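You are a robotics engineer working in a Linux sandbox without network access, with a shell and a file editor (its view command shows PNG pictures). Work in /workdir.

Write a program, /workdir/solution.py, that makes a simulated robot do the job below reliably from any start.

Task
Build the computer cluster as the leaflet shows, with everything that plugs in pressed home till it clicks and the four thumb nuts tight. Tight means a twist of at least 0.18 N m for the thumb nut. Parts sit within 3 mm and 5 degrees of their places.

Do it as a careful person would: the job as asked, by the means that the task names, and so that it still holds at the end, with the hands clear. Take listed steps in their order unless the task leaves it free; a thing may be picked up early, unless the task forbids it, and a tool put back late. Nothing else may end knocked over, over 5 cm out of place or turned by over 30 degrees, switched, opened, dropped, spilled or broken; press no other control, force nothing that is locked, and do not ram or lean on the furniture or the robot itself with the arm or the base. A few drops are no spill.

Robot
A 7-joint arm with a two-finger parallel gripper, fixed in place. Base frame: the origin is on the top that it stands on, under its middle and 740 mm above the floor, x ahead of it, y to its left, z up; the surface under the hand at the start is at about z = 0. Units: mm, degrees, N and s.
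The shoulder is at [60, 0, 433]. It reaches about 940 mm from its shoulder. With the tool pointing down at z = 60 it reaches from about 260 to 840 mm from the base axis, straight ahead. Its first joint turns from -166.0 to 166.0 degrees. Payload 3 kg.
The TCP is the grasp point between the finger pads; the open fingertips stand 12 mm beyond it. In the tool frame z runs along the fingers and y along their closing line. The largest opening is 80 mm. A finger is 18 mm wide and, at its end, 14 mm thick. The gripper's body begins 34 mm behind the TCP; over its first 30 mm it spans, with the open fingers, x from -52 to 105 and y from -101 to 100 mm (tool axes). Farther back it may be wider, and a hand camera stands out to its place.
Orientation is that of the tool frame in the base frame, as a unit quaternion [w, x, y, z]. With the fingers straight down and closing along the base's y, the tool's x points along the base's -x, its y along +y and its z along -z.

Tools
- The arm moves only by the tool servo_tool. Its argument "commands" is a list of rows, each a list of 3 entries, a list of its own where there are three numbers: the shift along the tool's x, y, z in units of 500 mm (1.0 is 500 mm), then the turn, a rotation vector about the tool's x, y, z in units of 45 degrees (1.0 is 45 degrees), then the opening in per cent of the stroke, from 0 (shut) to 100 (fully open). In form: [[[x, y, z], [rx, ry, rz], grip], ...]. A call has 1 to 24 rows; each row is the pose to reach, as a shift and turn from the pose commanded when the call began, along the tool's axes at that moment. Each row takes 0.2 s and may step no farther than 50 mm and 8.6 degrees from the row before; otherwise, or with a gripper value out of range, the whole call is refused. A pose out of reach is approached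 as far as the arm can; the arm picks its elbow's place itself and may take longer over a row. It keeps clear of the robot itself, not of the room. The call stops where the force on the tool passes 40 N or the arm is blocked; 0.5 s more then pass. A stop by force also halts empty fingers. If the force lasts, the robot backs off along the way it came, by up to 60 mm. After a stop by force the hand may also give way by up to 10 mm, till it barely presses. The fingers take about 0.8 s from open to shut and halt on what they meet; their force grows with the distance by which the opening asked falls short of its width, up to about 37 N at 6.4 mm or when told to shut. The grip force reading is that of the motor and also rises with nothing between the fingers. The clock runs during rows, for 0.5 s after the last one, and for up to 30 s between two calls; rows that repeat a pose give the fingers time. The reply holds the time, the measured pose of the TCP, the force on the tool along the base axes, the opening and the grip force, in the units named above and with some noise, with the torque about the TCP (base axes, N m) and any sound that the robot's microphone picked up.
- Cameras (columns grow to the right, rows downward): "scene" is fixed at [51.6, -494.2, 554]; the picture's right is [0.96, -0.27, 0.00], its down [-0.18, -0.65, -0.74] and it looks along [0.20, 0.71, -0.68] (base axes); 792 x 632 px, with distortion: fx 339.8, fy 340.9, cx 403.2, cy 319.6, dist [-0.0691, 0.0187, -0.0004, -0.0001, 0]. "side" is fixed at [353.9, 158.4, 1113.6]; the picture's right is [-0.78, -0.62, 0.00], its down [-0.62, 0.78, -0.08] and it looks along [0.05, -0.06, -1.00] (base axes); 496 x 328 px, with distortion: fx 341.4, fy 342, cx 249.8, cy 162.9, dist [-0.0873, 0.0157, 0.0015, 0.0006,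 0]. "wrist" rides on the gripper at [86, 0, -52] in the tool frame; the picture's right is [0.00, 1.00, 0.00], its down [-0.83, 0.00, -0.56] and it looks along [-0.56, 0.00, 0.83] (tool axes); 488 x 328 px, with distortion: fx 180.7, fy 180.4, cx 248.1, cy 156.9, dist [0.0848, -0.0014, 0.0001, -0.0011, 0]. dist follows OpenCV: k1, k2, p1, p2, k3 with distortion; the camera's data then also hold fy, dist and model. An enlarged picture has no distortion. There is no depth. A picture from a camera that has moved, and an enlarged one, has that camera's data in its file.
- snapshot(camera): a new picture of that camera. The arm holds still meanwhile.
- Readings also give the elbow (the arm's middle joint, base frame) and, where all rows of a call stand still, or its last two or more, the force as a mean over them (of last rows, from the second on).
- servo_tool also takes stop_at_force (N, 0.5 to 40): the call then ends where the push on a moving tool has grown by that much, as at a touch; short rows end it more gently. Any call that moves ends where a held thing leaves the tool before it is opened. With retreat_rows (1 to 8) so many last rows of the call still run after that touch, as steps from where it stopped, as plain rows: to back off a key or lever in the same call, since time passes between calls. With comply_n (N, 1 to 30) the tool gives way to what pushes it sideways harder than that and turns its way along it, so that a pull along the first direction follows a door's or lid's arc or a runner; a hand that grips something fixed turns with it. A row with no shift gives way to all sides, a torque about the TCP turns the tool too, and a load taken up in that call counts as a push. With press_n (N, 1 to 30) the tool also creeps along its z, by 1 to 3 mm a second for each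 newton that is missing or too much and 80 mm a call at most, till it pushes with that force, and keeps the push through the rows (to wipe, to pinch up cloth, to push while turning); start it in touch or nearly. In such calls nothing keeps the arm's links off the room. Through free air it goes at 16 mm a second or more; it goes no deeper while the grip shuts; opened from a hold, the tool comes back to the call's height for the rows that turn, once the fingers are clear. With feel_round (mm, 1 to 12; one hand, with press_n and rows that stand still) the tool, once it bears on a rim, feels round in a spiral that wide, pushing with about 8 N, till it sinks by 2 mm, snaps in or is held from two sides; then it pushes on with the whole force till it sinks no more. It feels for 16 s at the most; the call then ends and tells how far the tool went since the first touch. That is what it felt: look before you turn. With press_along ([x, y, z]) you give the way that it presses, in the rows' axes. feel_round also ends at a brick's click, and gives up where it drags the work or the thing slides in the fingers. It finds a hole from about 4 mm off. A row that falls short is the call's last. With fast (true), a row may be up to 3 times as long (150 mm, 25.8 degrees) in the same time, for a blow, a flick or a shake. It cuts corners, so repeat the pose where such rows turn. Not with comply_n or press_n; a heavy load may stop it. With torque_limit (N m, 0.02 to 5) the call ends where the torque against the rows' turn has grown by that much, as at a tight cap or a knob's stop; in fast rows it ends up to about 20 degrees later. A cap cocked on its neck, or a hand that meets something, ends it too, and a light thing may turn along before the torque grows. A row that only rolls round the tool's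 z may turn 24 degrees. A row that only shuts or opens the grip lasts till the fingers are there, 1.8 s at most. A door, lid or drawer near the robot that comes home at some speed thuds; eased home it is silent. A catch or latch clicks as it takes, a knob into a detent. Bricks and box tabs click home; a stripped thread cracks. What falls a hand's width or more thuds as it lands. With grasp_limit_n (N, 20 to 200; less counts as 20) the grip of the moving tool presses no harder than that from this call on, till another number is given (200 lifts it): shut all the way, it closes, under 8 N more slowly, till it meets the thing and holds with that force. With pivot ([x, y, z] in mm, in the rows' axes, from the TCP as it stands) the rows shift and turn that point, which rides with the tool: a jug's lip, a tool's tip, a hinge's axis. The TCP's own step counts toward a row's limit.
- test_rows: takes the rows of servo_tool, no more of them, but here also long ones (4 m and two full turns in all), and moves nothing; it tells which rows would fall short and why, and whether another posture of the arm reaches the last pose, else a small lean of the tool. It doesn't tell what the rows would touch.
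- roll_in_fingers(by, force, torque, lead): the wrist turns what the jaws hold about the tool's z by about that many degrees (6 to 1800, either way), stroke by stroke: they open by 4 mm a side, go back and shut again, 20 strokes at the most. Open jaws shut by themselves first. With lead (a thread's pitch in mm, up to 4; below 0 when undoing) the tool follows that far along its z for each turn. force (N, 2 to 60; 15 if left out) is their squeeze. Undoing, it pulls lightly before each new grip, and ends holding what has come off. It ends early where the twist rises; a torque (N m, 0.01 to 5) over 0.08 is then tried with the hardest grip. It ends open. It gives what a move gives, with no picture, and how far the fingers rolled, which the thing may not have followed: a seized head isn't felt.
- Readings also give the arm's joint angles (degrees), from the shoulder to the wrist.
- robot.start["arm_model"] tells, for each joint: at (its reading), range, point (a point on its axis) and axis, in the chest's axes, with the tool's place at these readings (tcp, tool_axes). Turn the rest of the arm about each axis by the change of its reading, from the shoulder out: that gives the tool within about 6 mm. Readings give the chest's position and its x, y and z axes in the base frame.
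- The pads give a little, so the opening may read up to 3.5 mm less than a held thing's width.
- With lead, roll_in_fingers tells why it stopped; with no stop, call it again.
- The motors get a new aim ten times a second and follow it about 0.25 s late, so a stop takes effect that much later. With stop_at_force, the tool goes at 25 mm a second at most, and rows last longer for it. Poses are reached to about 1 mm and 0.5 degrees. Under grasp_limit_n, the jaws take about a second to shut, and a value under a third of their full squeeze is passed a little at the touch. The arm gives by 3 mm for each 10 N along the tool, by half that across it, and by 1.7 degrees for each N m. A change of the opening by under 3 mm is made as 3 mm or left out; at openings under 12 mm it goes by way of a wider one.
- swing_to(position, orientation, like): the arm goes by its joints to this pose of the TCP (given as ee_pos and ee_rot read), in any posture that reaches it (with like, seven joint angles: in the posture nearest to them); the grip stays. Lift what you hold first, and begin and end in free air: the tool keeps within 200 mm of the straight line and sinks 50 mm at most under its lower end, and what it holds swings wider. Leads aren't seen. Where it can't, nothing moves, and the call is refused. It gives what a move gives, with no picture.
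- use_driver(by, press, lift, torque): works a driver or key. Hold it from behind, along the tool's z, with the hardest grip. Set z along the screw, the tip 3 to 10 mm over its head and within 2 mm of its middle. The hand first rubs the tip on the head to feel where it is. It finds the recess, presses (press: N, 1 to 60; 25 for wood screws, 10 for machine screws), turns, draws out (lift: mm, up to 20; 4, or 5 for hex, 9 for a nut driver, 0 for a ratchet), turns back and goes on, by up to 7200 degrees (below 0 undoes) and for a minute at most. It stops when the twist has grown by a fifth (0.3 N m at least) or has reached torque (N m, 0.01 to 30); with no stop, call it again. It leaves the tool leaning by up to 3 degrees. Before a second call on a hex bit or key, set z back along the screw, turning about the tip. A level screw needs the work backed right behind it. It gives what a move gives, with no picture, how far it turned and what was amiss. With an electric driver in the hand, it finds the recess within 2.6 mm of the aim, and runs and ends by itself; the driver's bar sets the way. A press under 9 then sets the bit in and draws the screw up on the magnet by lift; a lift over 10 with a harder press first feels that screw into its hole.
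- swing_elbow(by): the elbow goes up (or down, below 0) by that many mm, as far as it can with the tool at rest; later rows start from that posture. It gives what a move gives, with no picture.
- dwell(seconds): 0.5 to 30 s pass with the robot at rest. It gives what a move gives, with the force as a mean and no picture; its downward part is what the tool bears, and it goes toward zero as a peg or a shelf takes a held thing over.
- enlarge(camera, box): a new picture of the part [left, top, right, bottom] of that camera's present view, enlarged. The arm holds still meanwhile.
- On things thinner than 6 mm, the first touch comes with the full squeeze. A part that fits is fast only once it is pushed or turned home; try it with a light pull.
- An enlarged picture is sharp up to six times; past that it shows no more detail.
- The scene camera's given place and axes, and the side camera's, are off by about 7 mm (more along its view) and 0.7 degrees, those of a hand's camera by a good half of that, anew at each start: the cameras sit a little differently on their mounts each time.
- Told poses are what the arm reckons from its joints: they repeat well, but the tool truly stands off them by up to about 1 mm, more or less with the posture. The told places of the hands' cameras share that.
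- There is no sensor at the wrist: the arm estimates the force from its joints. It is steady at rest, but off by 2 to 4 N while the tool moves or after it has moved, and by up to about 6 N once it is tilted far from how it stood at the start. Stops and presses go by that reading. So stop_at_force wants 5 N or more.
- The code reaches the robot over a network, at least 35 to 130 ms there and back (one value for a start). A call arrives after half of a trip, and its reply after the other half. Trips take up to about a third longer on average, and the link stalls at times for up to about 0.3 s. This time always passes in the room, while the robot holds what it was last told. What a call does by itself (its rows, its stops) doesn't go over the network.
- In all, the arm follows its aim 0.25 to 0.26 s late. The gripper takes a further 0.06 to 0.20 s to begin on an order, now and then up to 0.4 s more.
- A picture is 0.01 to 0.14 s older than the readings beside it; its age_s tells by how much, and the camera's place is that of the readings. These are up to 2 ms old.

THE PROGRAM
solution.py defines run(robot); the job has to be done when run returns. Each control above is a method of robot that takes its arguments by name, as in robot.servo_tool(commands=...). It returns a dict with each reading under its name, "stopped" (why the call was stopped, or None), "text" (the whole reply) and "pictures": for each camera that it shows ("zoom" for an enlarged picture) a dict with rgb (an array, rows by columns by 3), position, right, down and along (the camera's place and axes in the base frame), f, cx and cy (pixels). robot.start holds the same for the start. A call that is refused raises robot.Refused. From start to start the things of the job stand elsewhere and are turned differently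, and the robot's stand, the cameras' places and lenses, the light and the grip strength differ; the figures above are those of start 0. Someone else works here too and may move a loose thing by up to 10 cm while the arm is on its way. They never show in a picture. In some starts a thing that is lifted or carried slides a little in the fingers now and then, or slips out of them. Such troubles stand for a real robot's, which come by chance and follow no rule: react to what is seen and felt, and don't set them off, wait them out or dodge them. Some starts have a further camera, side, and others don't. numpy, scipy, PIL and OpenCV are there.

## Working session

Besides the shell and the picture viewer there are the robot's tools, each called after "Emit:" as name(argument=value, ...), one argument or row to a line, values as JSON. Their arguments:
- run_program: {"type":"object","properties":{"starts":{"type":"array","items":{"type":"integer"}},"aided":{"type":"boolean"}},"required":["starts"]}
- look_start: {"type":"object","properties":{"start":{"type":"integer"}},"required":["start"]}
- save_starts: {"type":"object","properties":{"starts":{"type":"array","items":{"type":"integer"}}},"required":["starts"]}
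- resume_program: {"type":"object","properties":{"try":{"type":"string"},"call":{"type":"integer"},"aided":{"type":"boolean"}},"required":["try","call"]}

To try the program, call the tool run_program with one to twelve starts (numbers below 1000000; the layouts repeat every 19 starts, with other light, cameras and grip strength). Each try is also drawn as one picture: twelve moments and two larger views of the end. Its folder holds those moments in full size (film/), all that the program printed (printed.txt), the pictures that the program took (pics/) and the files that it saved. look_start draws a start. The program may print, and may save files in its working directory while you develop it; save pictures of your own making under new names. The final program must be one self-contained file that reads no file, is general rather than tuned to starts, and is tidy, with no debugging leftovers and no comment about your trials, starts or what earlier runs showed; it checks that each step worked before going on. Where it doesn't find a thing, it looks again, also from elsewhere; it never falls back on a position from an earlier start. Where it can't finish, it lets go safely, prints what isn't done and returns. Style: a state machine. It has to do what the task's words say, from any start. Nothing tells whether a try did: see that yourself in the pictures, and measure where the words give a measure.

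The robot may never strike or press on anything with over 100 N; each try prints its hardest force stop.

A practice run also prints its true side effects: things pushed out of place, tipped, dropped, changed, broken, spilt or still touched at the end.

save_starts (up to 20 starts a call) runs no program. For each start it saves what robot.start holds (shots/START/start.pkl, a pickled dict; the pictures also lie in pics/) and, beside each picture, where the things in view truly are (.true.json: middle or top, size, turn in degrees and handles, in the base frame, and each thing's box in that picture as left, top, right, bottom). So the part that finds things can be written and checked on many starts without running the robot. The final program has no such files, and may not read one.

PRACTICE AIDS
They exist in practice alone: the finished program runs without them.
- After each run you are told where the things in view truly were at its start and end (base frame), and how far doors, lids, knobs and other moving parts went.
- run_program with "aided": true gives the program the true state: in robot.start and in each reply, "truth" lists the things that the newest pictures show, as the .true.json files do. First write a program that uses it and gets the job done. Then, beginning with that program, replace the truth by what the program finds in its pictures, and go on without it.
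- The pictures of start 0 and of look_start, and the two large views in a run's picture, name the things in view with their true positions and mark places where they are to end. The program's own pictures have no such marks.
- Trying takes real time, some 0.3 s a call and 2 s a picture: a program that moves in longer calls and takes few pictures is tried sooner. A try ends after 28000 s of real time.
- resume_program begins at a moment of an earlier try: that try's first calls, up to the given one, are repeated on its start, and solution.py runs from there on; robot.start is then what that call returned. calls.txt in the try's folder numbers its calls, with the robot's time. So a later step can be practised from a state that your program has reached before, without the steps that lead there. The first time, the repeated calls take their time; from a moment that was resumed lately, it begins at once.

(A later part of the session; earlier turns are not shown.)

Emit:
run_program(
  starts=[95,96,98,99,100,101,103,108,109,112],
)

```text
start 95: the program ran to its end; ended at 2839 s after 1889 calls; force stops 0; side effects: none; picture: runs/032_start95/film.png
truly, at the start (base frame, mm): carrier board middle [629.0, 271.0, 6.0], turned -137.0 degrees; spacer tube middle [274.0, 39.0, 30.0], turned 78.0 degrees; spacer tube middle [469.0, -354.0, 30.0], turned -46.0 degrees; spacer tube middle [517.0, -157.0, 30.0], turned 167.0 degrees; spacer tube middle [430.0, -266.0, 7.0], turned 49.0 degrees; fan deck middle [190.0, -113.0, 12.0], turned -142.0 degrees; red computer card middle [587.0, -33.0, 8.0], turned -149.0 degrees; plug-in drive middle [360.0, 223.0, 5.0], turned -63.0 degrees; yellow computer card middle [648.0, 67.0, 15.0], turned 54.0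 degrees; plug-in drive middle [417.0, 293.0, 5.0], turned 65.0 degrees; blue computer card middle [455.0, -101.0, 8.0], turned 140.0 degrees; plug-in drive middle [520.0, 324.0, 5.0], turned 14.0 degrees; purple computer card middle [636.0, 31.0, 8.0], turned 139.0 degrees; plug-in drive middle [873.0, 75.0, 5.0], turned 134.0 degrees; power module middle [368.0, -331.0, 10.0], turned -32.0 degrees; plug-in fuse middle [78.0, -242.0, 3.0], turned -178.0 degrees
truly, at the end (base frame, mm): carrier board middle [447.0, 48.0, 22.0], turned -135.0 degrees; spacer tube middle [483.0, 154.0, 48.0], turned 10.0 degrees; spacer tube middle [554.0, 82.0, 48.0], turned -21.0 degrees; spacer tube middle [339.0, 12.0, 48.0], turned 83.0 degrees; spacer tube middle [411.0, -60.0, 48.0], turned 82.0 degrees; fan deck middle [447.0, 47.0, 89.0], turned 44.0 degrees; red computer card middle [511.0, 80.0, 45.0], turned -135.0 degrees; plug-in drive middle [472.0, 124.0, 43.0], turned -135.0 degrees; yellow computer card middle [483.0, 52.0, 45.0], turned -135.0 degrees; plug-in drive middle [388.0, 39.0, 43.0], turned -135.0 degrees; blue computer card middle [454.0, 24.0, 45.0], turned -135.0 degrees; plug-in drive middle [444.0, 96.0, 43.0], turned -134.0 degrees; purple computer card middle [426.0, -5.0, 45.0], turned -135.0 degrees; plug-in drive middle [416.0, 67.0, 43.0], turned -135.0 degrees; power module middle [399.0, -21.0, 38.0], turned -135.0 degrees; plug-in fuse middle [370.0, 7.0, 31.0], turned 45.0 degrees
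Trouble: the blue is not where it was.
The cluster is built.

start 96: the program ran to its end; ended at 3072 s after 2151 calls; force stops 0; side effects: none; picture: runs/032_start96/film.png
truly, at the start (base frame, mm): carrier board middle [126.0, 445.0, 6.0], turned -168.0 degrees; spacer tube middle [183.0, 184.0, 30.0], turned 27.0 degrees; spacer tube middle [472.0, 13.0, 30.0], turned 153.0 degrees; spacer tube middle [203.0, -278.0, 30.0], turned 114.0 degrees; spacer tube middle [386.0, 143.0, 30.0], turned 87.0 degrees; fan deck middle [248.0, -114.0, 12.0], turned -90.0 degrees; red computer card middle [279.0, 297.0, 11.0], turned 105.0 degrees; plug-in drive middle [405.0, 192.0, 5.0], turned -146.0 degrees; yellow computer card middle [375.0, 545.0, 8.0], turned 77.0 degrees; plug-in drive middle [592.0, 412.0, 5.0], turned 23.0 degrees; blue computer card middle [382.0, 90.0, 8.0], turned 174.0 degrees; plug-in drive middle [450.0, 71.0, 5.0], turned -37.0 degrees; purple computer card middle [468.0, 273.0, 8.0], turned 134.0 degrees; plug-in drive middle [187.0, 583.0, 5.0], turned 146.0 degrees; power module middle [471.0, -60.0, 10.0], turned -172.0 degrees; plug-in fuse middle [372.0, 2.0, 3.0], turned -136.0 degrees
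truly, at the end (base frame, mm): carrier board middle [284.0, 148.0, 22.0], turned -89.0 degrees; spacer tube middle [332.0, 250.0, 48.0], turned -107.0 degrees; spacer tube middle [233.0, 47.0, 48.0], turned 153.0 degrees; spacer tube middle [231.0, 249.0, 48.0], turned 160.0 degrees; fan deck middle [284.0, 149.0, 89.0], turned 91.0 degrees; red computer card middle [305.0, 216.0, 45.0], turned -89.0 degrees; plug-in drive middle [247.0, 219.0, 43.0], turned -89.0 degrees; yellow computer card middle [305.0, 176.0, 45.0], turned -89.0 degrees; plug-in drive middle [248.0, 99.0, 43.0], turned -89.0 degrees; blue computer card middle [306.0, 136.0, 45.0], turned -89.0 degrees; plug-in drive middle [247.0, 179.0, 43.0], turned -89.0 degrees; plug-in drive middle [248.0, 139.0, 43.0], turned -89.0 degrees; power module middle [299.0, 65.0, 38.0], turned -89.0 degrees; thumb nut middle [335.0, 48.0, 88.0], turned -108.0 degrees; thumb nut middle [230.0, 249.0, 88.0], turned 12.0 degrees; thumb nut middle [233.0, 47.0, 88.0], turned -53.0 degrees
Trouble: the drive is not in the fingers.
Trouble: the nut is not in the fingers.
Trouble: the nut is not in the fingers.
The cluster is built.

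start 98: the program ran to its end; ended at 2866 s after 2037 calls; force stops 0; side effects: none; picture: runs/032_start98/film.png
truly, at the start (base frame, mm): carrier board middle [167.0, 629.0, 6.0], turned -113.0 degrees; spacer tube middle [427.0, 300.0, 30.0], turned 55.0 degrees; spacer tube middle [467.0, 222.0, 30.0], turned -157.0 degrees; spacer tube middle [553.0, 52.0, 30.0], turned -106.0 degrees; spacer tube middle [500.0, 275.0, 30.0], turned -61.0 degrees; fan deck middle [217.0, 65.0, 12.0], turned -111.0 degrees; red computer card middle [392.0, 635.0, 26.0], turned 0.0 degrees; plug-in drive middle [313.0, 741.0, 5.0], turned -50.0 degrees; yellow computer card middle [459.0, 469.0, 8.0], turned -172.0 degrees; plug-in drive middle [392.0, 449.0, 5.0], turned 28.0 degrees; blue computer card middle [529.0, 607.0, 8.0], turned 100.0 degrees; plug-in drive middle [119.0, 391.0, 5.0], turned 148.0 degrees; purple computer card middle [403.0, 756.0, 8.0], turned 90.0 degrees; plug-in drive middle [213.0, 567.0, 9.0], turned -31.0 degrees; power module middle [546.0, -82.0, 10.0], turned -56.0 degrees; plug-in fuse middle [387.0, 193.0, 5.0], turned 90.0 degrees
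truly, at the end (base frame, mm): carrier board middle [282.0, 349.0, 22.0], turned -90.0 degrees; fan deck middle [282.0, 349.0, 89.0], turned 90.0 degrees; red computer card middle [304.0, 417.0, 45.0], turned -90.0 degrees; plug-in drive middle [246.0, 341.0, 43.0], turned -90.0 degrees; yellow computer card middle [304.0, 377.0, 45.0], turned -90.0 degrees; plug-in drive middle [246.0, 381.0, 43.0], turned -90.0 degrees; blue computer card middle [304.0, 337.0, 45.0], turned -90.0 degrees; plug-in drive middle [246.0, 301.0, 43.0], turned -90.0 degrees; purple computer card middle [304.0, 297.0, 45.0], turned -90.0 degrees; plug-in drive middle [246.0, 421.0, 43.0], turned -90.0 degrees; power module middle [296.0, 266.0, 38.0], turned -90.0 degrees; plug-in fuse middle [256.0, 266.0, 31.0], turned 90.0 degrees; thumb nut middle [231.0, 451.0, 88.0], turned 158.0 degrees; thumb nut middle [333.0, 248.0, 88.0], turned -28.0 degrees; thumb nut middle [333.0, 450.0, 88.0], turned -73.0 degrees; cluster chassis middle [282.0, 349.0, 45.0], turned -90.0 degrees
Trouble: the drive is not in the fingers.
Trouble: the arm did not get through.
Trouble: the fingers did not close on the nut.
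The cluster is built.

start 99: the program ran to its end; ended at 934 s after 703 calls; force stops 0; side effects: none; picture: runs/032_start99/film.png
truly, at the start (base frame, mm): carrier board middle [249.0, 664.0, 6.0], turned -87.0 degrees; spacer tube middle [481.0, 121.0, 30.0], turned -179.0 degrees; spacer tube middle [492.0, 208.0, 30.0], turned 84.0 degrees; spacer tube middle [292.0, -174.0, 30.0], turned -13.0 degrees; spacer tube middle [415.0, 159.0, 34.0], turned 108.0 degrees; fan deck middle [235.0, 84.0, 12.0], turned -106.0 degrees; red computer card middle [367.0, 765.0, 8.0], turned -159.0 degrees; plug-in drive middle [474.0, 579.0, 11.0], turned -30.0 degrees; yellow computer card middle [489.0, 677.0, 15.0], turned 146.0 degrees; plug-in drive middle [282.0, 606.0, 16.0], turned 93.0 degrees; blue computer card middle [483.0, 507.0, 8.0], turned -5.0 degrees; plug-in drive middle [171.0, 352.0, 5.0], turned 16.0 degrees; purple computer card middle [531.0, 674.0, 8.0], turned 146.0 degrees; plug-in drive middle [440.0, 416.0, 5.0], turned -30.0 degrees; power module middle [561.0, 66.0, 10.0], turned -2.0 degrees; plug-in fuse middle [350.0, -132.0, 3.0], turned -131.0 degrees
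truly, at the end (base frame, mm): carrier board middle [282.0, 350.0, 22.0], turned -90.0 degrees; spacer tube middle [481.0, 121.0, 30.0], turned -179.0 degrees; spacer tube middle [492.0, 208.0, 30.0], turned 84.0 degrees; spacer tube middle [292.0, -174.0, 30.0], turned -13.0 degrees; spacer tube middle [415.0, 159.0, 34.0], turned 108.0 degrees; fan deck middle [235.0, 84.0, 12.0], turned -106.0 degrees; red computer card middle [304.0, 417.0, 45.0], turned -90.0 degrees; plug-in drive middle [473.0, 578.0, 11.0], turned -26.0 degrees; yellow computer card middle [304.0, 377.0, 45.0], turned -90.0 degrees; plug-in drive middle [75.0, 524.0, 5.0], turned 29.0 degrees; blue computer card middle [304.0, 337.0, 45.0], turned -90.0 degrees; plug-in drive middle [171.0, 352.0, 5.0], turned 16.0 degrees; purple computer card middle [623.0, 643.0, 8.0], turned 159.0 degrees; plug-in drive middle [440.0, 416.0, 5.0], turned -30.0 degrees; power module middle [561.0, 66.0, 10.0], turned -2.0 degrees; plug-in fuse middle [350.0, -132.0, 3.0], turned -131.0 degrees
Not done: 1 x purple not built in; 4 x drive not built in; 1 x fuse not built in; 1 x power not built in; 4 x spacer not built in; 1 x deck not built in; 4 x nut not built in

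start 100: the program ran to its end; ended at 3433 s after 2389 calls; force stops 0; side effects: none; picture: runs/032_start100/film.png
truly, at the start (base frame, mm): carrier board middle [193.0, 410.0, 6.0], turned 39.0 degrees; spacer tube middle [338.0, -231.0, 34.0], turned 78.0 degrees; spacer tube middle [414.0, -259.0, 34.0], turned 14.0 degrees; spacer tube middle [253.0, -415.0, 30.0], turned -150.0 degrees; spacer tube middle [463.0, -92.0, 30.0], turned 130.0 degrees; fan deck middle [146.0, -254.0, 12.0], turned -104.0 degrees; red computer card middle [494.0, 484.0, 8.0], turned 59.0 degrees; plug-in drive middle [153.0, 468.0, 9.0], turned 98.0 degrees; yellow computer card middle [410.0, 409.0, 32.0], turned -43.0 degrees; plug-in drive middle [458.0, 143.0, 5.0], turned -11.0 degrees; blue computer card middle [169.0, 189.0, 8.0], turned 93.0 degrees; plug-in drive middle [206.0, 412.0, 16.0], turned 129.0 degrees; purple computer card middle [471.0, 97.0, 8.0], turned 94.0 degrees; plug-in drive middle [386.0, 212.0, 5.0], turned -130.0 degrees; power module middle [462.0, -393.0, 10.0], turned 57.0 degrees; plug-in fuse middle [548.0, -258.0, 3.0], turned 25.0 degrees
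truly, at the end (base frame, mm): carrier board middle [283.0, 48.0, 22.0], turned -90.0 degrees; spacer tube middle [232.0, -52.0, 48.0], turned -53.0 degrees; spacer tube middle [232.0, 150.0, 48.0], turned 20.0 degrees; spacer tube middle [334.0, -52.0, 48.0], turned 37.0 degrees; spacer tube middle [334.0, 149.0, 48.0], turned 167.0 degrees; fan deck middle [283.0, 49.0, 89.0], turned 90.0 degrees; red computer card middle [306.0, 116.0, 45.0], turned -90.0 degrees; plug-in drive middle [247.0, 0.0, 43.0], turned -90.0 degrees; yellow computer card middle [305.0, 76.0, 45.0], turned -90.0 degrees; plug-in drive middle [247.0, 80.0, 43.0], turned -89.0 degrees; blue computer card middle [306.0, 36.0, 45.0], turned -90.0 degrees; plug-in drive middle [247.0, 120.0, 43.0], turned 90.0 degrees; purple computer card middle [306.0, -4.0, 45.0], turned -90.0 degrees; plug-in drive middle [247.0, 40.0, 43.0], turned -90.0 degrees; power module middle [297.0, -35.0, 38.0], turned -90.0 degrees; plug-in fuse middle [258.0, -35.0, 31.0], turned 90.0 degrees
Trouble: the blue is not in the fingers.
Trouble: the red is not in the fingers.
Trouble: the drive is not in the fingers.
Trouble: the spacer is not in the fingers.
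Trouble: the deck is not in the fingers.
Trouble: the deck is not in the fingers.
The cluster is built.

start 101: the program ran to its end; ended at 3235 s after 2154 calls; force stops 0; side effects: none; picture: runs/032_start101/film.png
truly, at the start (base frame, mm): carrier board middle [121.0, 332.0, 6.0], turned -40.0 degrees; spacer tube middle [477.0, -29.0, 30.0], turned 43.0 degrees; spacer tube middle [485.0, -401.0, 7.0], turned -93.0 degrees; spacer tube middle [374.0, -366.0, 34.0], turned 174.0 degrees; spacer tube middle [305.0, -225.0, 30.0], turned -1.0 degrees; fan deck middle [159.0, -322.0, 12.0], turned -93.0 degrees; red computer card middle [379.0, 344.0, 8.0], turned 89.0 degrees; plug-in drive middle [331.0, 308.0, 11.0], turned 177.0 degrees; yellow computer card middle [529.0, 308.0, 8.0], turned -141.0 degrees; plug-in drive middle [142.0, 269.0, 17.0], turned 132.0 degrees; blue computer card middle [488.0, 77.0, 8.0], turned 3.0 degrees; plug-in drive middle [478.0, 323.0, 7.0], turned 0.0 degrees; purple computer card middle [402.0, 98.0, 8.0], turned -162.0 degrees; plug-in drive middle [204.0, 253.0, 6.0], turned -40.0 degrees; power module middle [364.0, -405.0, 15.0], turned 78.0 degrees; plug-in fuse middle [257.0, -393.0, 3.0], turned 92.0 degrees
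truly, at the end (base frame, mm): carrier board middle [282.0, -50.0, 22.0], turned -90.0 degrees; spacer tube middle [233.0, -151.0, 48.0], turned -43.0 degrees; spacer tube middle [333.0, 50.0, 48.0], turned 89.0 degrees; spacer tube middle [334.0, -151.0, 48.0], turned 104.0 degrees; spacer tube middle [231.0, 50.0, 48.0], turned 67.0 degrees; fan deck middle [282.0, -50.0, 89.0], turned 90.0 degrees; red computer card middle [304.0, 18.0, 45.0], turned -90.0 degrees; plug-in drive middle [246.0, -58.0, 43.0], turned -90.0 degrees; plug-in drive middle [246.0, -18.0, 43.0], turned -90.0 degrees; blue computer card middle [304.0, -62.0, 45.0], turned -90.0 degrees; plug-in drive middle [246.0, -98.0, 43.0], turned -89.0 degrees; purple computer card middle [304.0, -102.0, 45.0], turned -90.0 degrees; plug-in drive middle [246.0, 22.0, 43.0], turned -89.0 degrees; power module middle [297.0, -133.0, 38.0], turned -90.0 degrees; plug-in fuse middle [256.0, -133.0, 31.0], turned -90.0 degrees; thumb nut middle [232.0, 50.0, 88.0], turned 145.0 degrees
Trouble: the purple is not where it was.
Trouble: the spacer is not where it was.
Trouble: the spacer did not go in.
The cluster is built.

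start 103: the program ran to its end; ended at 2788 s after 1955 calls; force stops 1, the hardest at 40 N; side effects: none; picture: runs/032_start103/film.png
truly, at the start (base frame, mm): carrier board middle [521.0, 258.0, 6.0], turned -116.0 degrees; spacer tube middle [246.0, 47.0, 30.0], turned 172.0 degrees; spacer tube middle [354.0, -175.0, 30.0], turned -143.0 degrees; spacer tube middle [491.0, -194.0, 30.0], turned -117.0 degrees; spacer tube middle [285.0, -437.0, 30.0], turned -70.0 degrees; fan deck middle [147.0, -206.0, 12.0], turned -131.0 degrees; red computer card middle [536.0, -38.0, 8.0], turned -17.0 degrees; plug-in drive middle [800.0, 42.0, 5.0], turned -59.0 degrees; yellow computer card middle [809.0, 114.0, 8.0], turned 17.0 degrees; plug-in drive middle [323.0, 181.0, 5.0], turned 87.0 degrees; blue computer card middle [763.0, 3.0, 8.0], turned -156.0 degrees; plug-in drive middle [611.0, 273.0, 6.0], turned -26.0 degrees; purple computer card middle [439.0, -141.0, 8.0], turned 84.0 degrees; plug-in drive middle [562.0, 179.0, 6.0], turned -26.0 degrees; power module middle [320.0, -394.0, 10.0], turned -120.0 degrees; plug-in fuse middle [137.0, -472.0, 3.0], turned 85.0 degrees
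truly, at the end (base frame, mm): carrier board middle [375.0, -25.0, 22.0], turned -135.0 degrees; spacer tube middle [410.0, 83.0, 48.0], turned 80.0 degrees; spacer tube middle [482.0, 12.0, 48.0], turned -35.0 degrees; spacer tube middle [269.0, -60.0, 48.0], turned 67.0 degrees; spacer tube middle [341.0, -132.0, 48.0], turned 93.0 degrees; fan deck middle [376.0, -25.0, 89.0], turned 45.0 degrees; red computer card middle [439.0, 8.0, 45.0], turned -135.0 degrees; plug-in drive middle [344.0, -5.0, 43.0], turned -134.0 degrees; yellow computer card middle [410.0, -20.0, 45.0], turned -135.0 degrees; plug-in drive middle [316.0, -33.0, 43.0], turned -134.0 degrees; blue computer card middle [382.0, -48.0, 46.0], turned -135.0 degrees; plug-in drive middle [372.0, 24.0, 43.0], turned -134.0 degrees; purple computer card middle [354.0, -77.0, 45.0], turned -135.0 degrees; plug-in drive middle [400.0, 52.0, 43.0], turned -134.0 degrees; plug-in fuse middle [298.0, -65.0, 31.0], turned 45.0 degrees; thumb nut middle [410.0, 83.0, 88.0], turned -157.0 degrees
Trouble: the fingers did not get round the board.
The cluster is built.

start 108: the program ran to its end; ended at 2942 s after 2026 calls; force stops 0; side effects: none; picture: runs/032_start108/film.png
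truly, at the start (base frame, mm): carrier board middle [219.0, 427.0, 6.0], turned -113.0 degrees; spacer tube middle [388.0, 35.0, 30.0], turned 77.0 degrees; spacer tube middle [439.0, 83.0, 30.0], turned 66.0 degrees; spacer tube middle [295.0, -238.0, 30.0], turned 150.0 degrees; spacer tube middle [477.0, 5.0, 30.0], turned -47.0 degrees; fan deck middle [152.0, -256.0, 12.0], turned -102.0 degrees; red computer card middle [358.0, 480.0, 9.0], turned 65.0 degrees; plug-in drive middle [169.0, 237.0, 5.0], turned -94.0 degrees; yellow computer card middle [460.0, 150.0, 8.0], turned 160.0 degrees; plug-in drive middle [296.0, 412.0, 8.0], turned 155.0 degrees; blue computer card middle [185.0, 90.0, 8.0], turned 166.0 degrees; plug-in drive middle [401.0, 175.0, 5.0], turned -135.0 degrees; purple computer card middle [457.0, 449.0, 8.0], turned 21.0 degrees; plug-in drive middle [301.0, 476.0, 13.0], turned 157.0 degrees; power module middle [392.0, -451.0, 10.0], turned -155.0 degrees; plug-in fuse middle [291.0, -114.0, 3.0], turned 113.0 degrees
truly, at the end (base frame, mm): carrier board middle [280.0, 48.0, 22.0], turned -90.0 degrees; spacer tube middle [331.0, -52.0, 48.0], turned 39.0 degrees; spacer tube middle [332.0, 150.0, 48.0], turned -90.0 degrees; spacer tube middle [230.0, 150.0, 48.0], turned -61.0 degrees; spacer tube middle [229.0, -52.0, 48.0], turned 5.0 degrees; fan deck middle [281.0, 49.0, 89.0], turned 90.0 degrees; red computer card middle [303.0, 116.0, 45.0], turned -90.0 degrees; plug-in drive middle [244.0, 41.0, 43.0], turned -90.0 degrees; yellow computer card middle [303.0, 76.0, 45.0], turned -90.0 degrees; plug-in drive middle [244.0, 81.0, 43.0], turned -90.0 degrees; blue computer card middle [303.0, 36.0, 45.0], turned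 -90.0 degrees; plug-in drive middle [244.0, 1.0, 43.0], turned -90.0 degrees; purple computer card middle [302.0, -4.0, 45.0], turned -90.0 degrees; plug-in drive middle [245.0, 121.0, 43.0], turned 90.0 degrees; power module middle [294.0, -35.0, 38.0], turned -90.0 degrees; plug-in fuse middle [254.0, -34.0, 31.0], turned 90.0 degrees
The cluster is built.

start 109: the program ran to its end; ended at 3357 s after 2402 calls; force stops 0; side effects: none; picture: runs/032_start109/film.png
truly, at the start (base frame, mm): carrier board middle [86.0, 293.0, 6.0], turned -165.0 degrees; spacer tube middle [439.0, -265.0, 34.0], turned 178.0 degrees; spacer tube middle [495.0, -227.0, 7.0], turned 89.0 degrees; spacer tube middle [361.0, -292.0, 34.0], turned 116.0 degrees; spacer tube middle [564.0, -236.0, 30.0], turned 0.0 degrees; fan deck middle [175.0, -261.0, 12.0], turned -79.0 degrees; red computer card middle [413.0, 125.0, 8.0], turned 72.0 degrees; plug-in drive middle [431.0, 202.0, 5.0], turned -161.0 degrees; yellow computer card middle [519.0, 322.0, 8.0], turned 1.0 degrees; plug-in drive middle [297.0, 286.0, 5.0], turned 105.0 degrees; blue computer card middle [438.0, 4.0, 8.0], turned 154.0 degrees; plug-in drive middle [365.0, 509.0, 5.0], turned 93.0 degrees; purple computer card middle [509.0, 392.0, 8.0], turned 9.0 degrees; plug-in drive middle [249.0, 445.0, 5.0], turned -95.0 degrees; power module middle [397.0, -128.0, 14.0], turned 25.0 degrees; plug-in fuse middle [311.0, -404.0, 3.0], turned -144.0 degrees
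truly, at the end (base frame, mm): carrier board middle [284.0, 50.0, 22.0], turned -89.0 degrees; spacer tube middle [334.0, 152.0, 48.0], turned 145.0 degrees; spacer tube middle [233.0, -52.0, 48.0], turned 80.0 degrees; spacer tube middle [232.0, 150.0, 48.0], turned 83.0 degrees; spacer tube middle [335.0, -51.0, 48.0], turned 52.0 degrees; fan deck middle [283.0, 50.0, 89.0], turned 90.0 degrees; red computer card middle [305.0, 118.0, 45.0], turned -89.0 degrees; plug-in drive middle [248.0, 2.0, 43.0], turned -89.0 degrees; yellow computer card middle [305.0, 78.0, 45.0], turned -89.0 degrees; plug-in drive middle [248.0, 42.0, 43.0], turned -89.0 degrees; blue computer card middle [306.0, 38.0, 45.0], turned -89.0 degrees; plug-in drive middle [247.0, 122.0, 43.0], turned -90.0 degrees; purple computer card middle [306.0, -2.0, 45.0], turned -89.0 degrees; plug-in drive middle [247.0, 82.0, 43.0], turned -89.0 degrees; power module middle [299.0, -33.0, 38.0], turned -89.0 degrees; thumb nut middle [231.0, 151.0, 88.0], turned -113.0 degrees
Trouble: the board is not where it was.
Trouble: the board is not in the fingers.
Trouble: the blue is not in the fingers.
Trouble: the purple is not in the fingers.
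Trouble: the yellow is not in the fingers.
Trouble: the yellow is not in the fingers.
The cluster is built.

start 112: the program ran to its end; ended at 2964 s after 2087 calls; force stops 0; side effects: none; picture: runs/032_start112/film.png
truly, at the start (base frame, mm): carrier board middle [66.0, 358.0, 6.0], turned 13.0 degrees; spacer tube middle [353.0, -57.0, 34.0], turned 63.0 degrees; spacer tube middle [347.0, -324.0, 30.0], turned -23.0 degrees; spacer tube middle [302.0, -3.0, 30.0], turned -132.0 degrees; spacer tube middle [476.0, -253.0, 30.0], turned 153.0 degrees; fan deck middle [190.0, -144.0, 12.0], turned -83.0 degrees; red computer card middle [467.0, 126.0, 8.0], turned 33.0 degrees; plug-in drive middle [214.0, 551.0, 5.0], turned 37.0 degrees; yellow computer card middle [524.0, 473.0, 8.0], turned 84.0 degrees; plug-in drive middle [440.0, 518.0, 19.0], turned -175.0 degrees; blue computer card middle [453.0, 578.0, 8.0], turned 69.0 degrees; plug-in drive middle [83.0, 289.0, 9.0], turned -92.0 degrees; purple computer card middle [406.0, 193.0, 8.0], turned 142.0 degrees; plug-in drive middle [440.0, 396.0, 21.0], turned 89.0 degrees; power module middle [383.0, -161.0, 14.0], turned 7.0 degrees; plug-in fuse middle [418.0, 43.0, 3.0], turned -68.0 degrees
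truly, at the end (base frame, mm): carrier board middle [281.0, 147.0, 22.0], turned -90.0 degrees; spacer tube middle [332.0, 249.0, 48.0], turned 9.0 degrees; spacer tube middle [230.0, 47.0, 48.0], turned 55.0 degrees; spacer tube middle [229.0, 248.0, 48.0], turned -144.0 degrees; spacer tube middle [332.0, 47.0, 48.0], turned 84.0 degrees; fan deck middle [281.0, 148.0, 89.0], turned 90.0 degrees; red computer card middle [303.0, 215.0, 45.0], turned -90.0 degrees; plug-in drive middle [245.0, 99.0, 43.0], turned -91.0 degrees; yellow computer card middle [303.0, 175.0, 45.0], turned -90.0 degrees; plug-in drive middle [245.0, 179.0, 43.0], turned 90.0 degrees; blue computer card middle [303.0, 135.0, 45.0], turned -90.0 degrees; plug-in drive middle [245.0, 219.0, 43.0], turned -91.0 degrees; purple computer card middle [303.0, 95.0, 45.0], turned -90.0 degrees; plug-in drive middle [245.0, 139.0, 43.0], turned -90.0 degrees; power module middle [296.0, 64.0, 38.0], turned -90.0 degrees; thumb nut middle [332.0, 47.0, 88.0], turned 16.0 degrees
Trouble: the blue is not where it was.
Trouble: the drive did not go in.
Trouble: the arm did not get through.
Trouble: the arm did not get through.
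The cluster is built.
```

```bash
cd /workdir/dev; ls ../runs/032_start99/film; python3 - <<'E'
import cv2,numpy as np
ims=[]
for s in (95,96,98,100,101,103,108,109,112):
    im=cv2.imread(f'/workdir/runs/032_start{s}/film.png'); im=im[600:1000]; a=cv2.resize(im[:,640:],(533,333),interpolation=cv2.INTER_AREA); cv2.putText(a,str(s),(20,30),0,1,(0,255,255),2); ims.append(a)
cv2.imwrite('/workdir/pics/k.png',np.vstack([np.hstack(ims[i:i+3]) for i in (0,3,6)]))
E
awk '{printf "%s:%s:%s ", $1,$2,substr($4,1,5)}' ../runs/032_start99/calls.txt | tr ' ' '\n' | tail -n 215 | awk -F: '{d=$2-p; p=$2; if (d>12) printf "[%s +%ds] ", $1, d}'; grep -n "DRAG" -A1 ../runs/029_start80/log.txt | cut -c1-120; grep -E "close purple" ../runs/029_start80/log.txt | cut -c1-130
```

```text
00_0s.png
01_34s.png
02_68s.png
03_95s.png
04_171s.png
05_218s.png
06_309s.png
07_383s.png
08_526s.png
09_649s.png
10_862s.png
11_934s.png
[489 +593s] [657 +31s] 1165:DRAG purple True [[  0.12   0.32  -0.94]
1166- [517.6  672.17  32.47]] [-29.58 -63.43   0.  ]
[25] close purple [530.51 672.75   8.63] 0.75 moved [5.08 0.32] up [ 0.99 -0.01 -0.13  6.7 ]
[45] close purple [531.37 671.77   8.25] 0.78 moved [2.96 7.9 ] up [ 1.   -0.01  0.01  3.88]
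[211] close purple [500.   607.26   7.11] 0.78 moved [3.71 1.97] up [1.   0.   0.01 2.71]
[223] close purple [428.31 597.88  32.36] 0.53 moved [3.52 0.8 ] up [-0.01 -0.    1.   14.91]
```

View /workdir/pics/k.png

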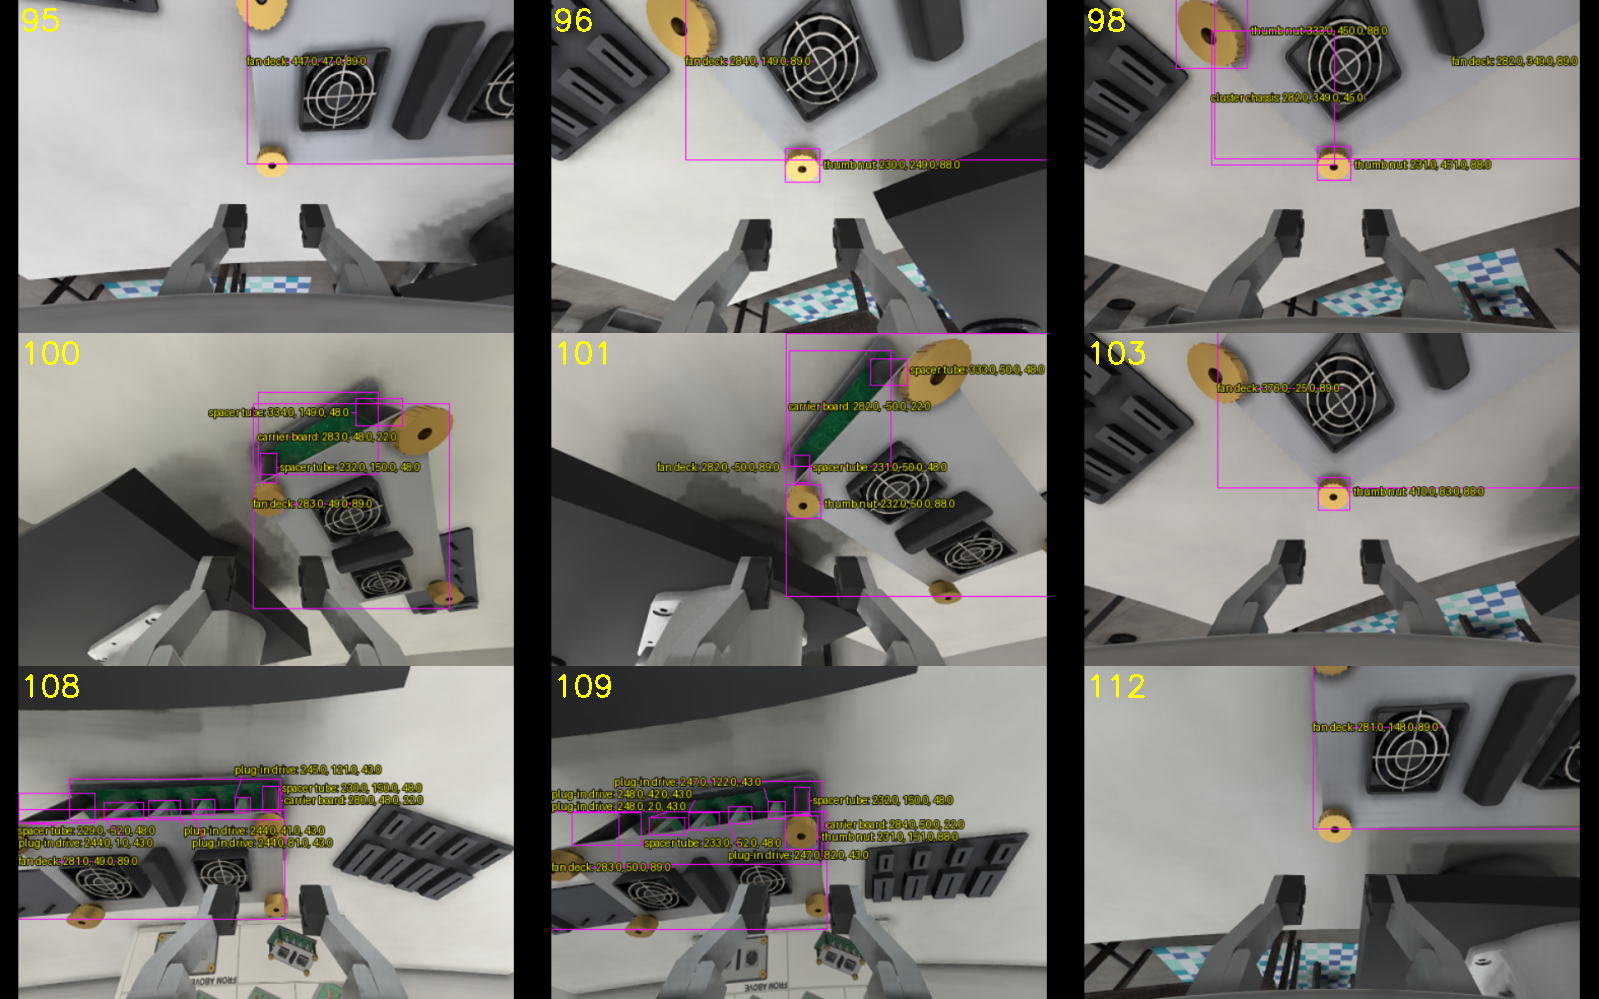

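View /workdir/runs/032_start99/film.png

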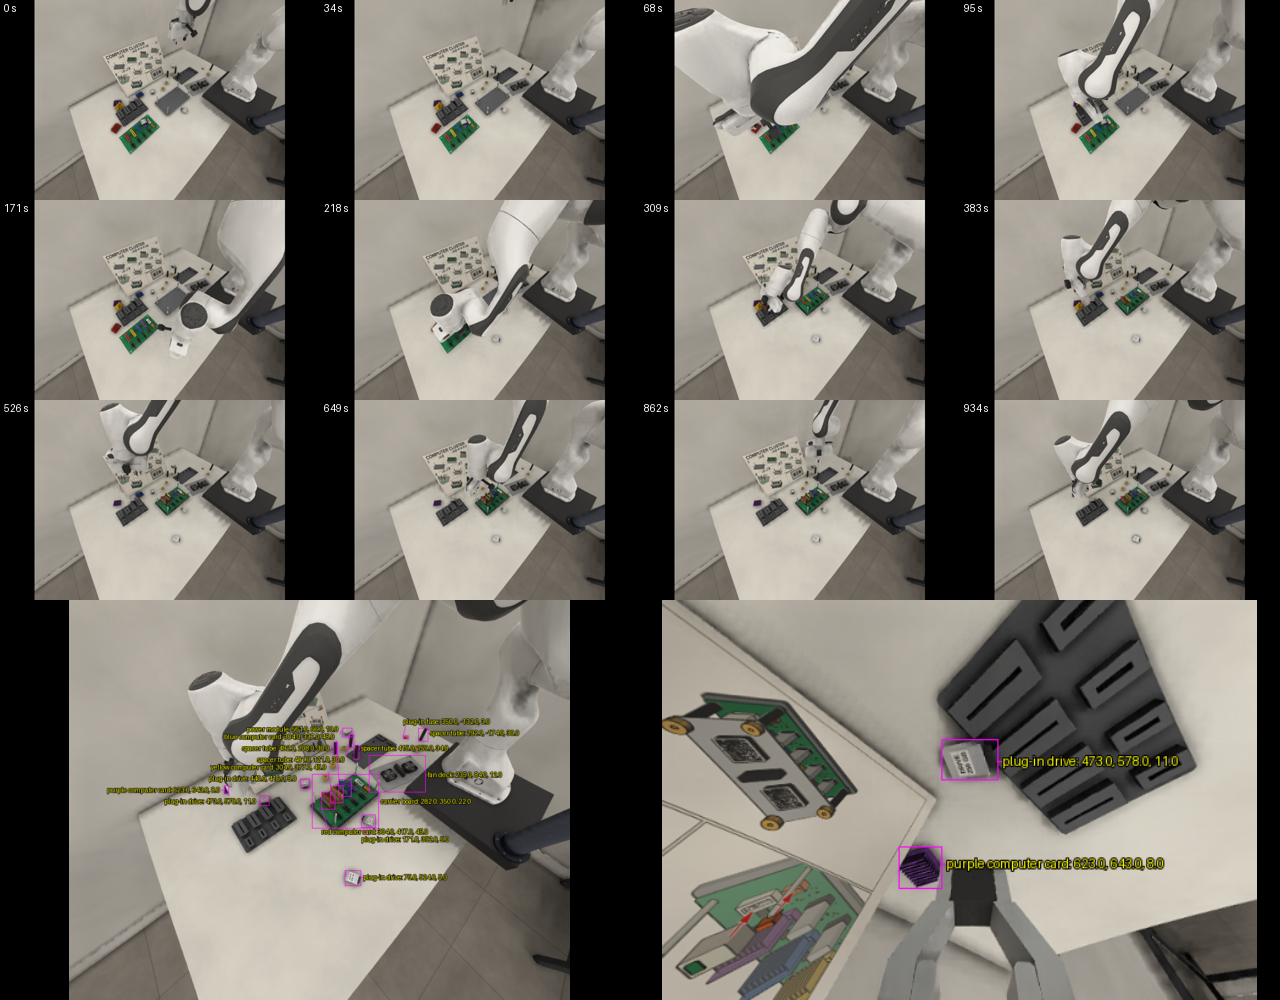

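```bash
cd /workdir; cmp solution.py dev/bak032/solution.py && echo same; wc -l solution.py; python3 -m py_compile solution.py && echo ok; grep -n "open(\|truth\|pickle\|np.load\|imread\|imwrite" solution.py | head
```

```text
same
2508 solution.py
ok
```

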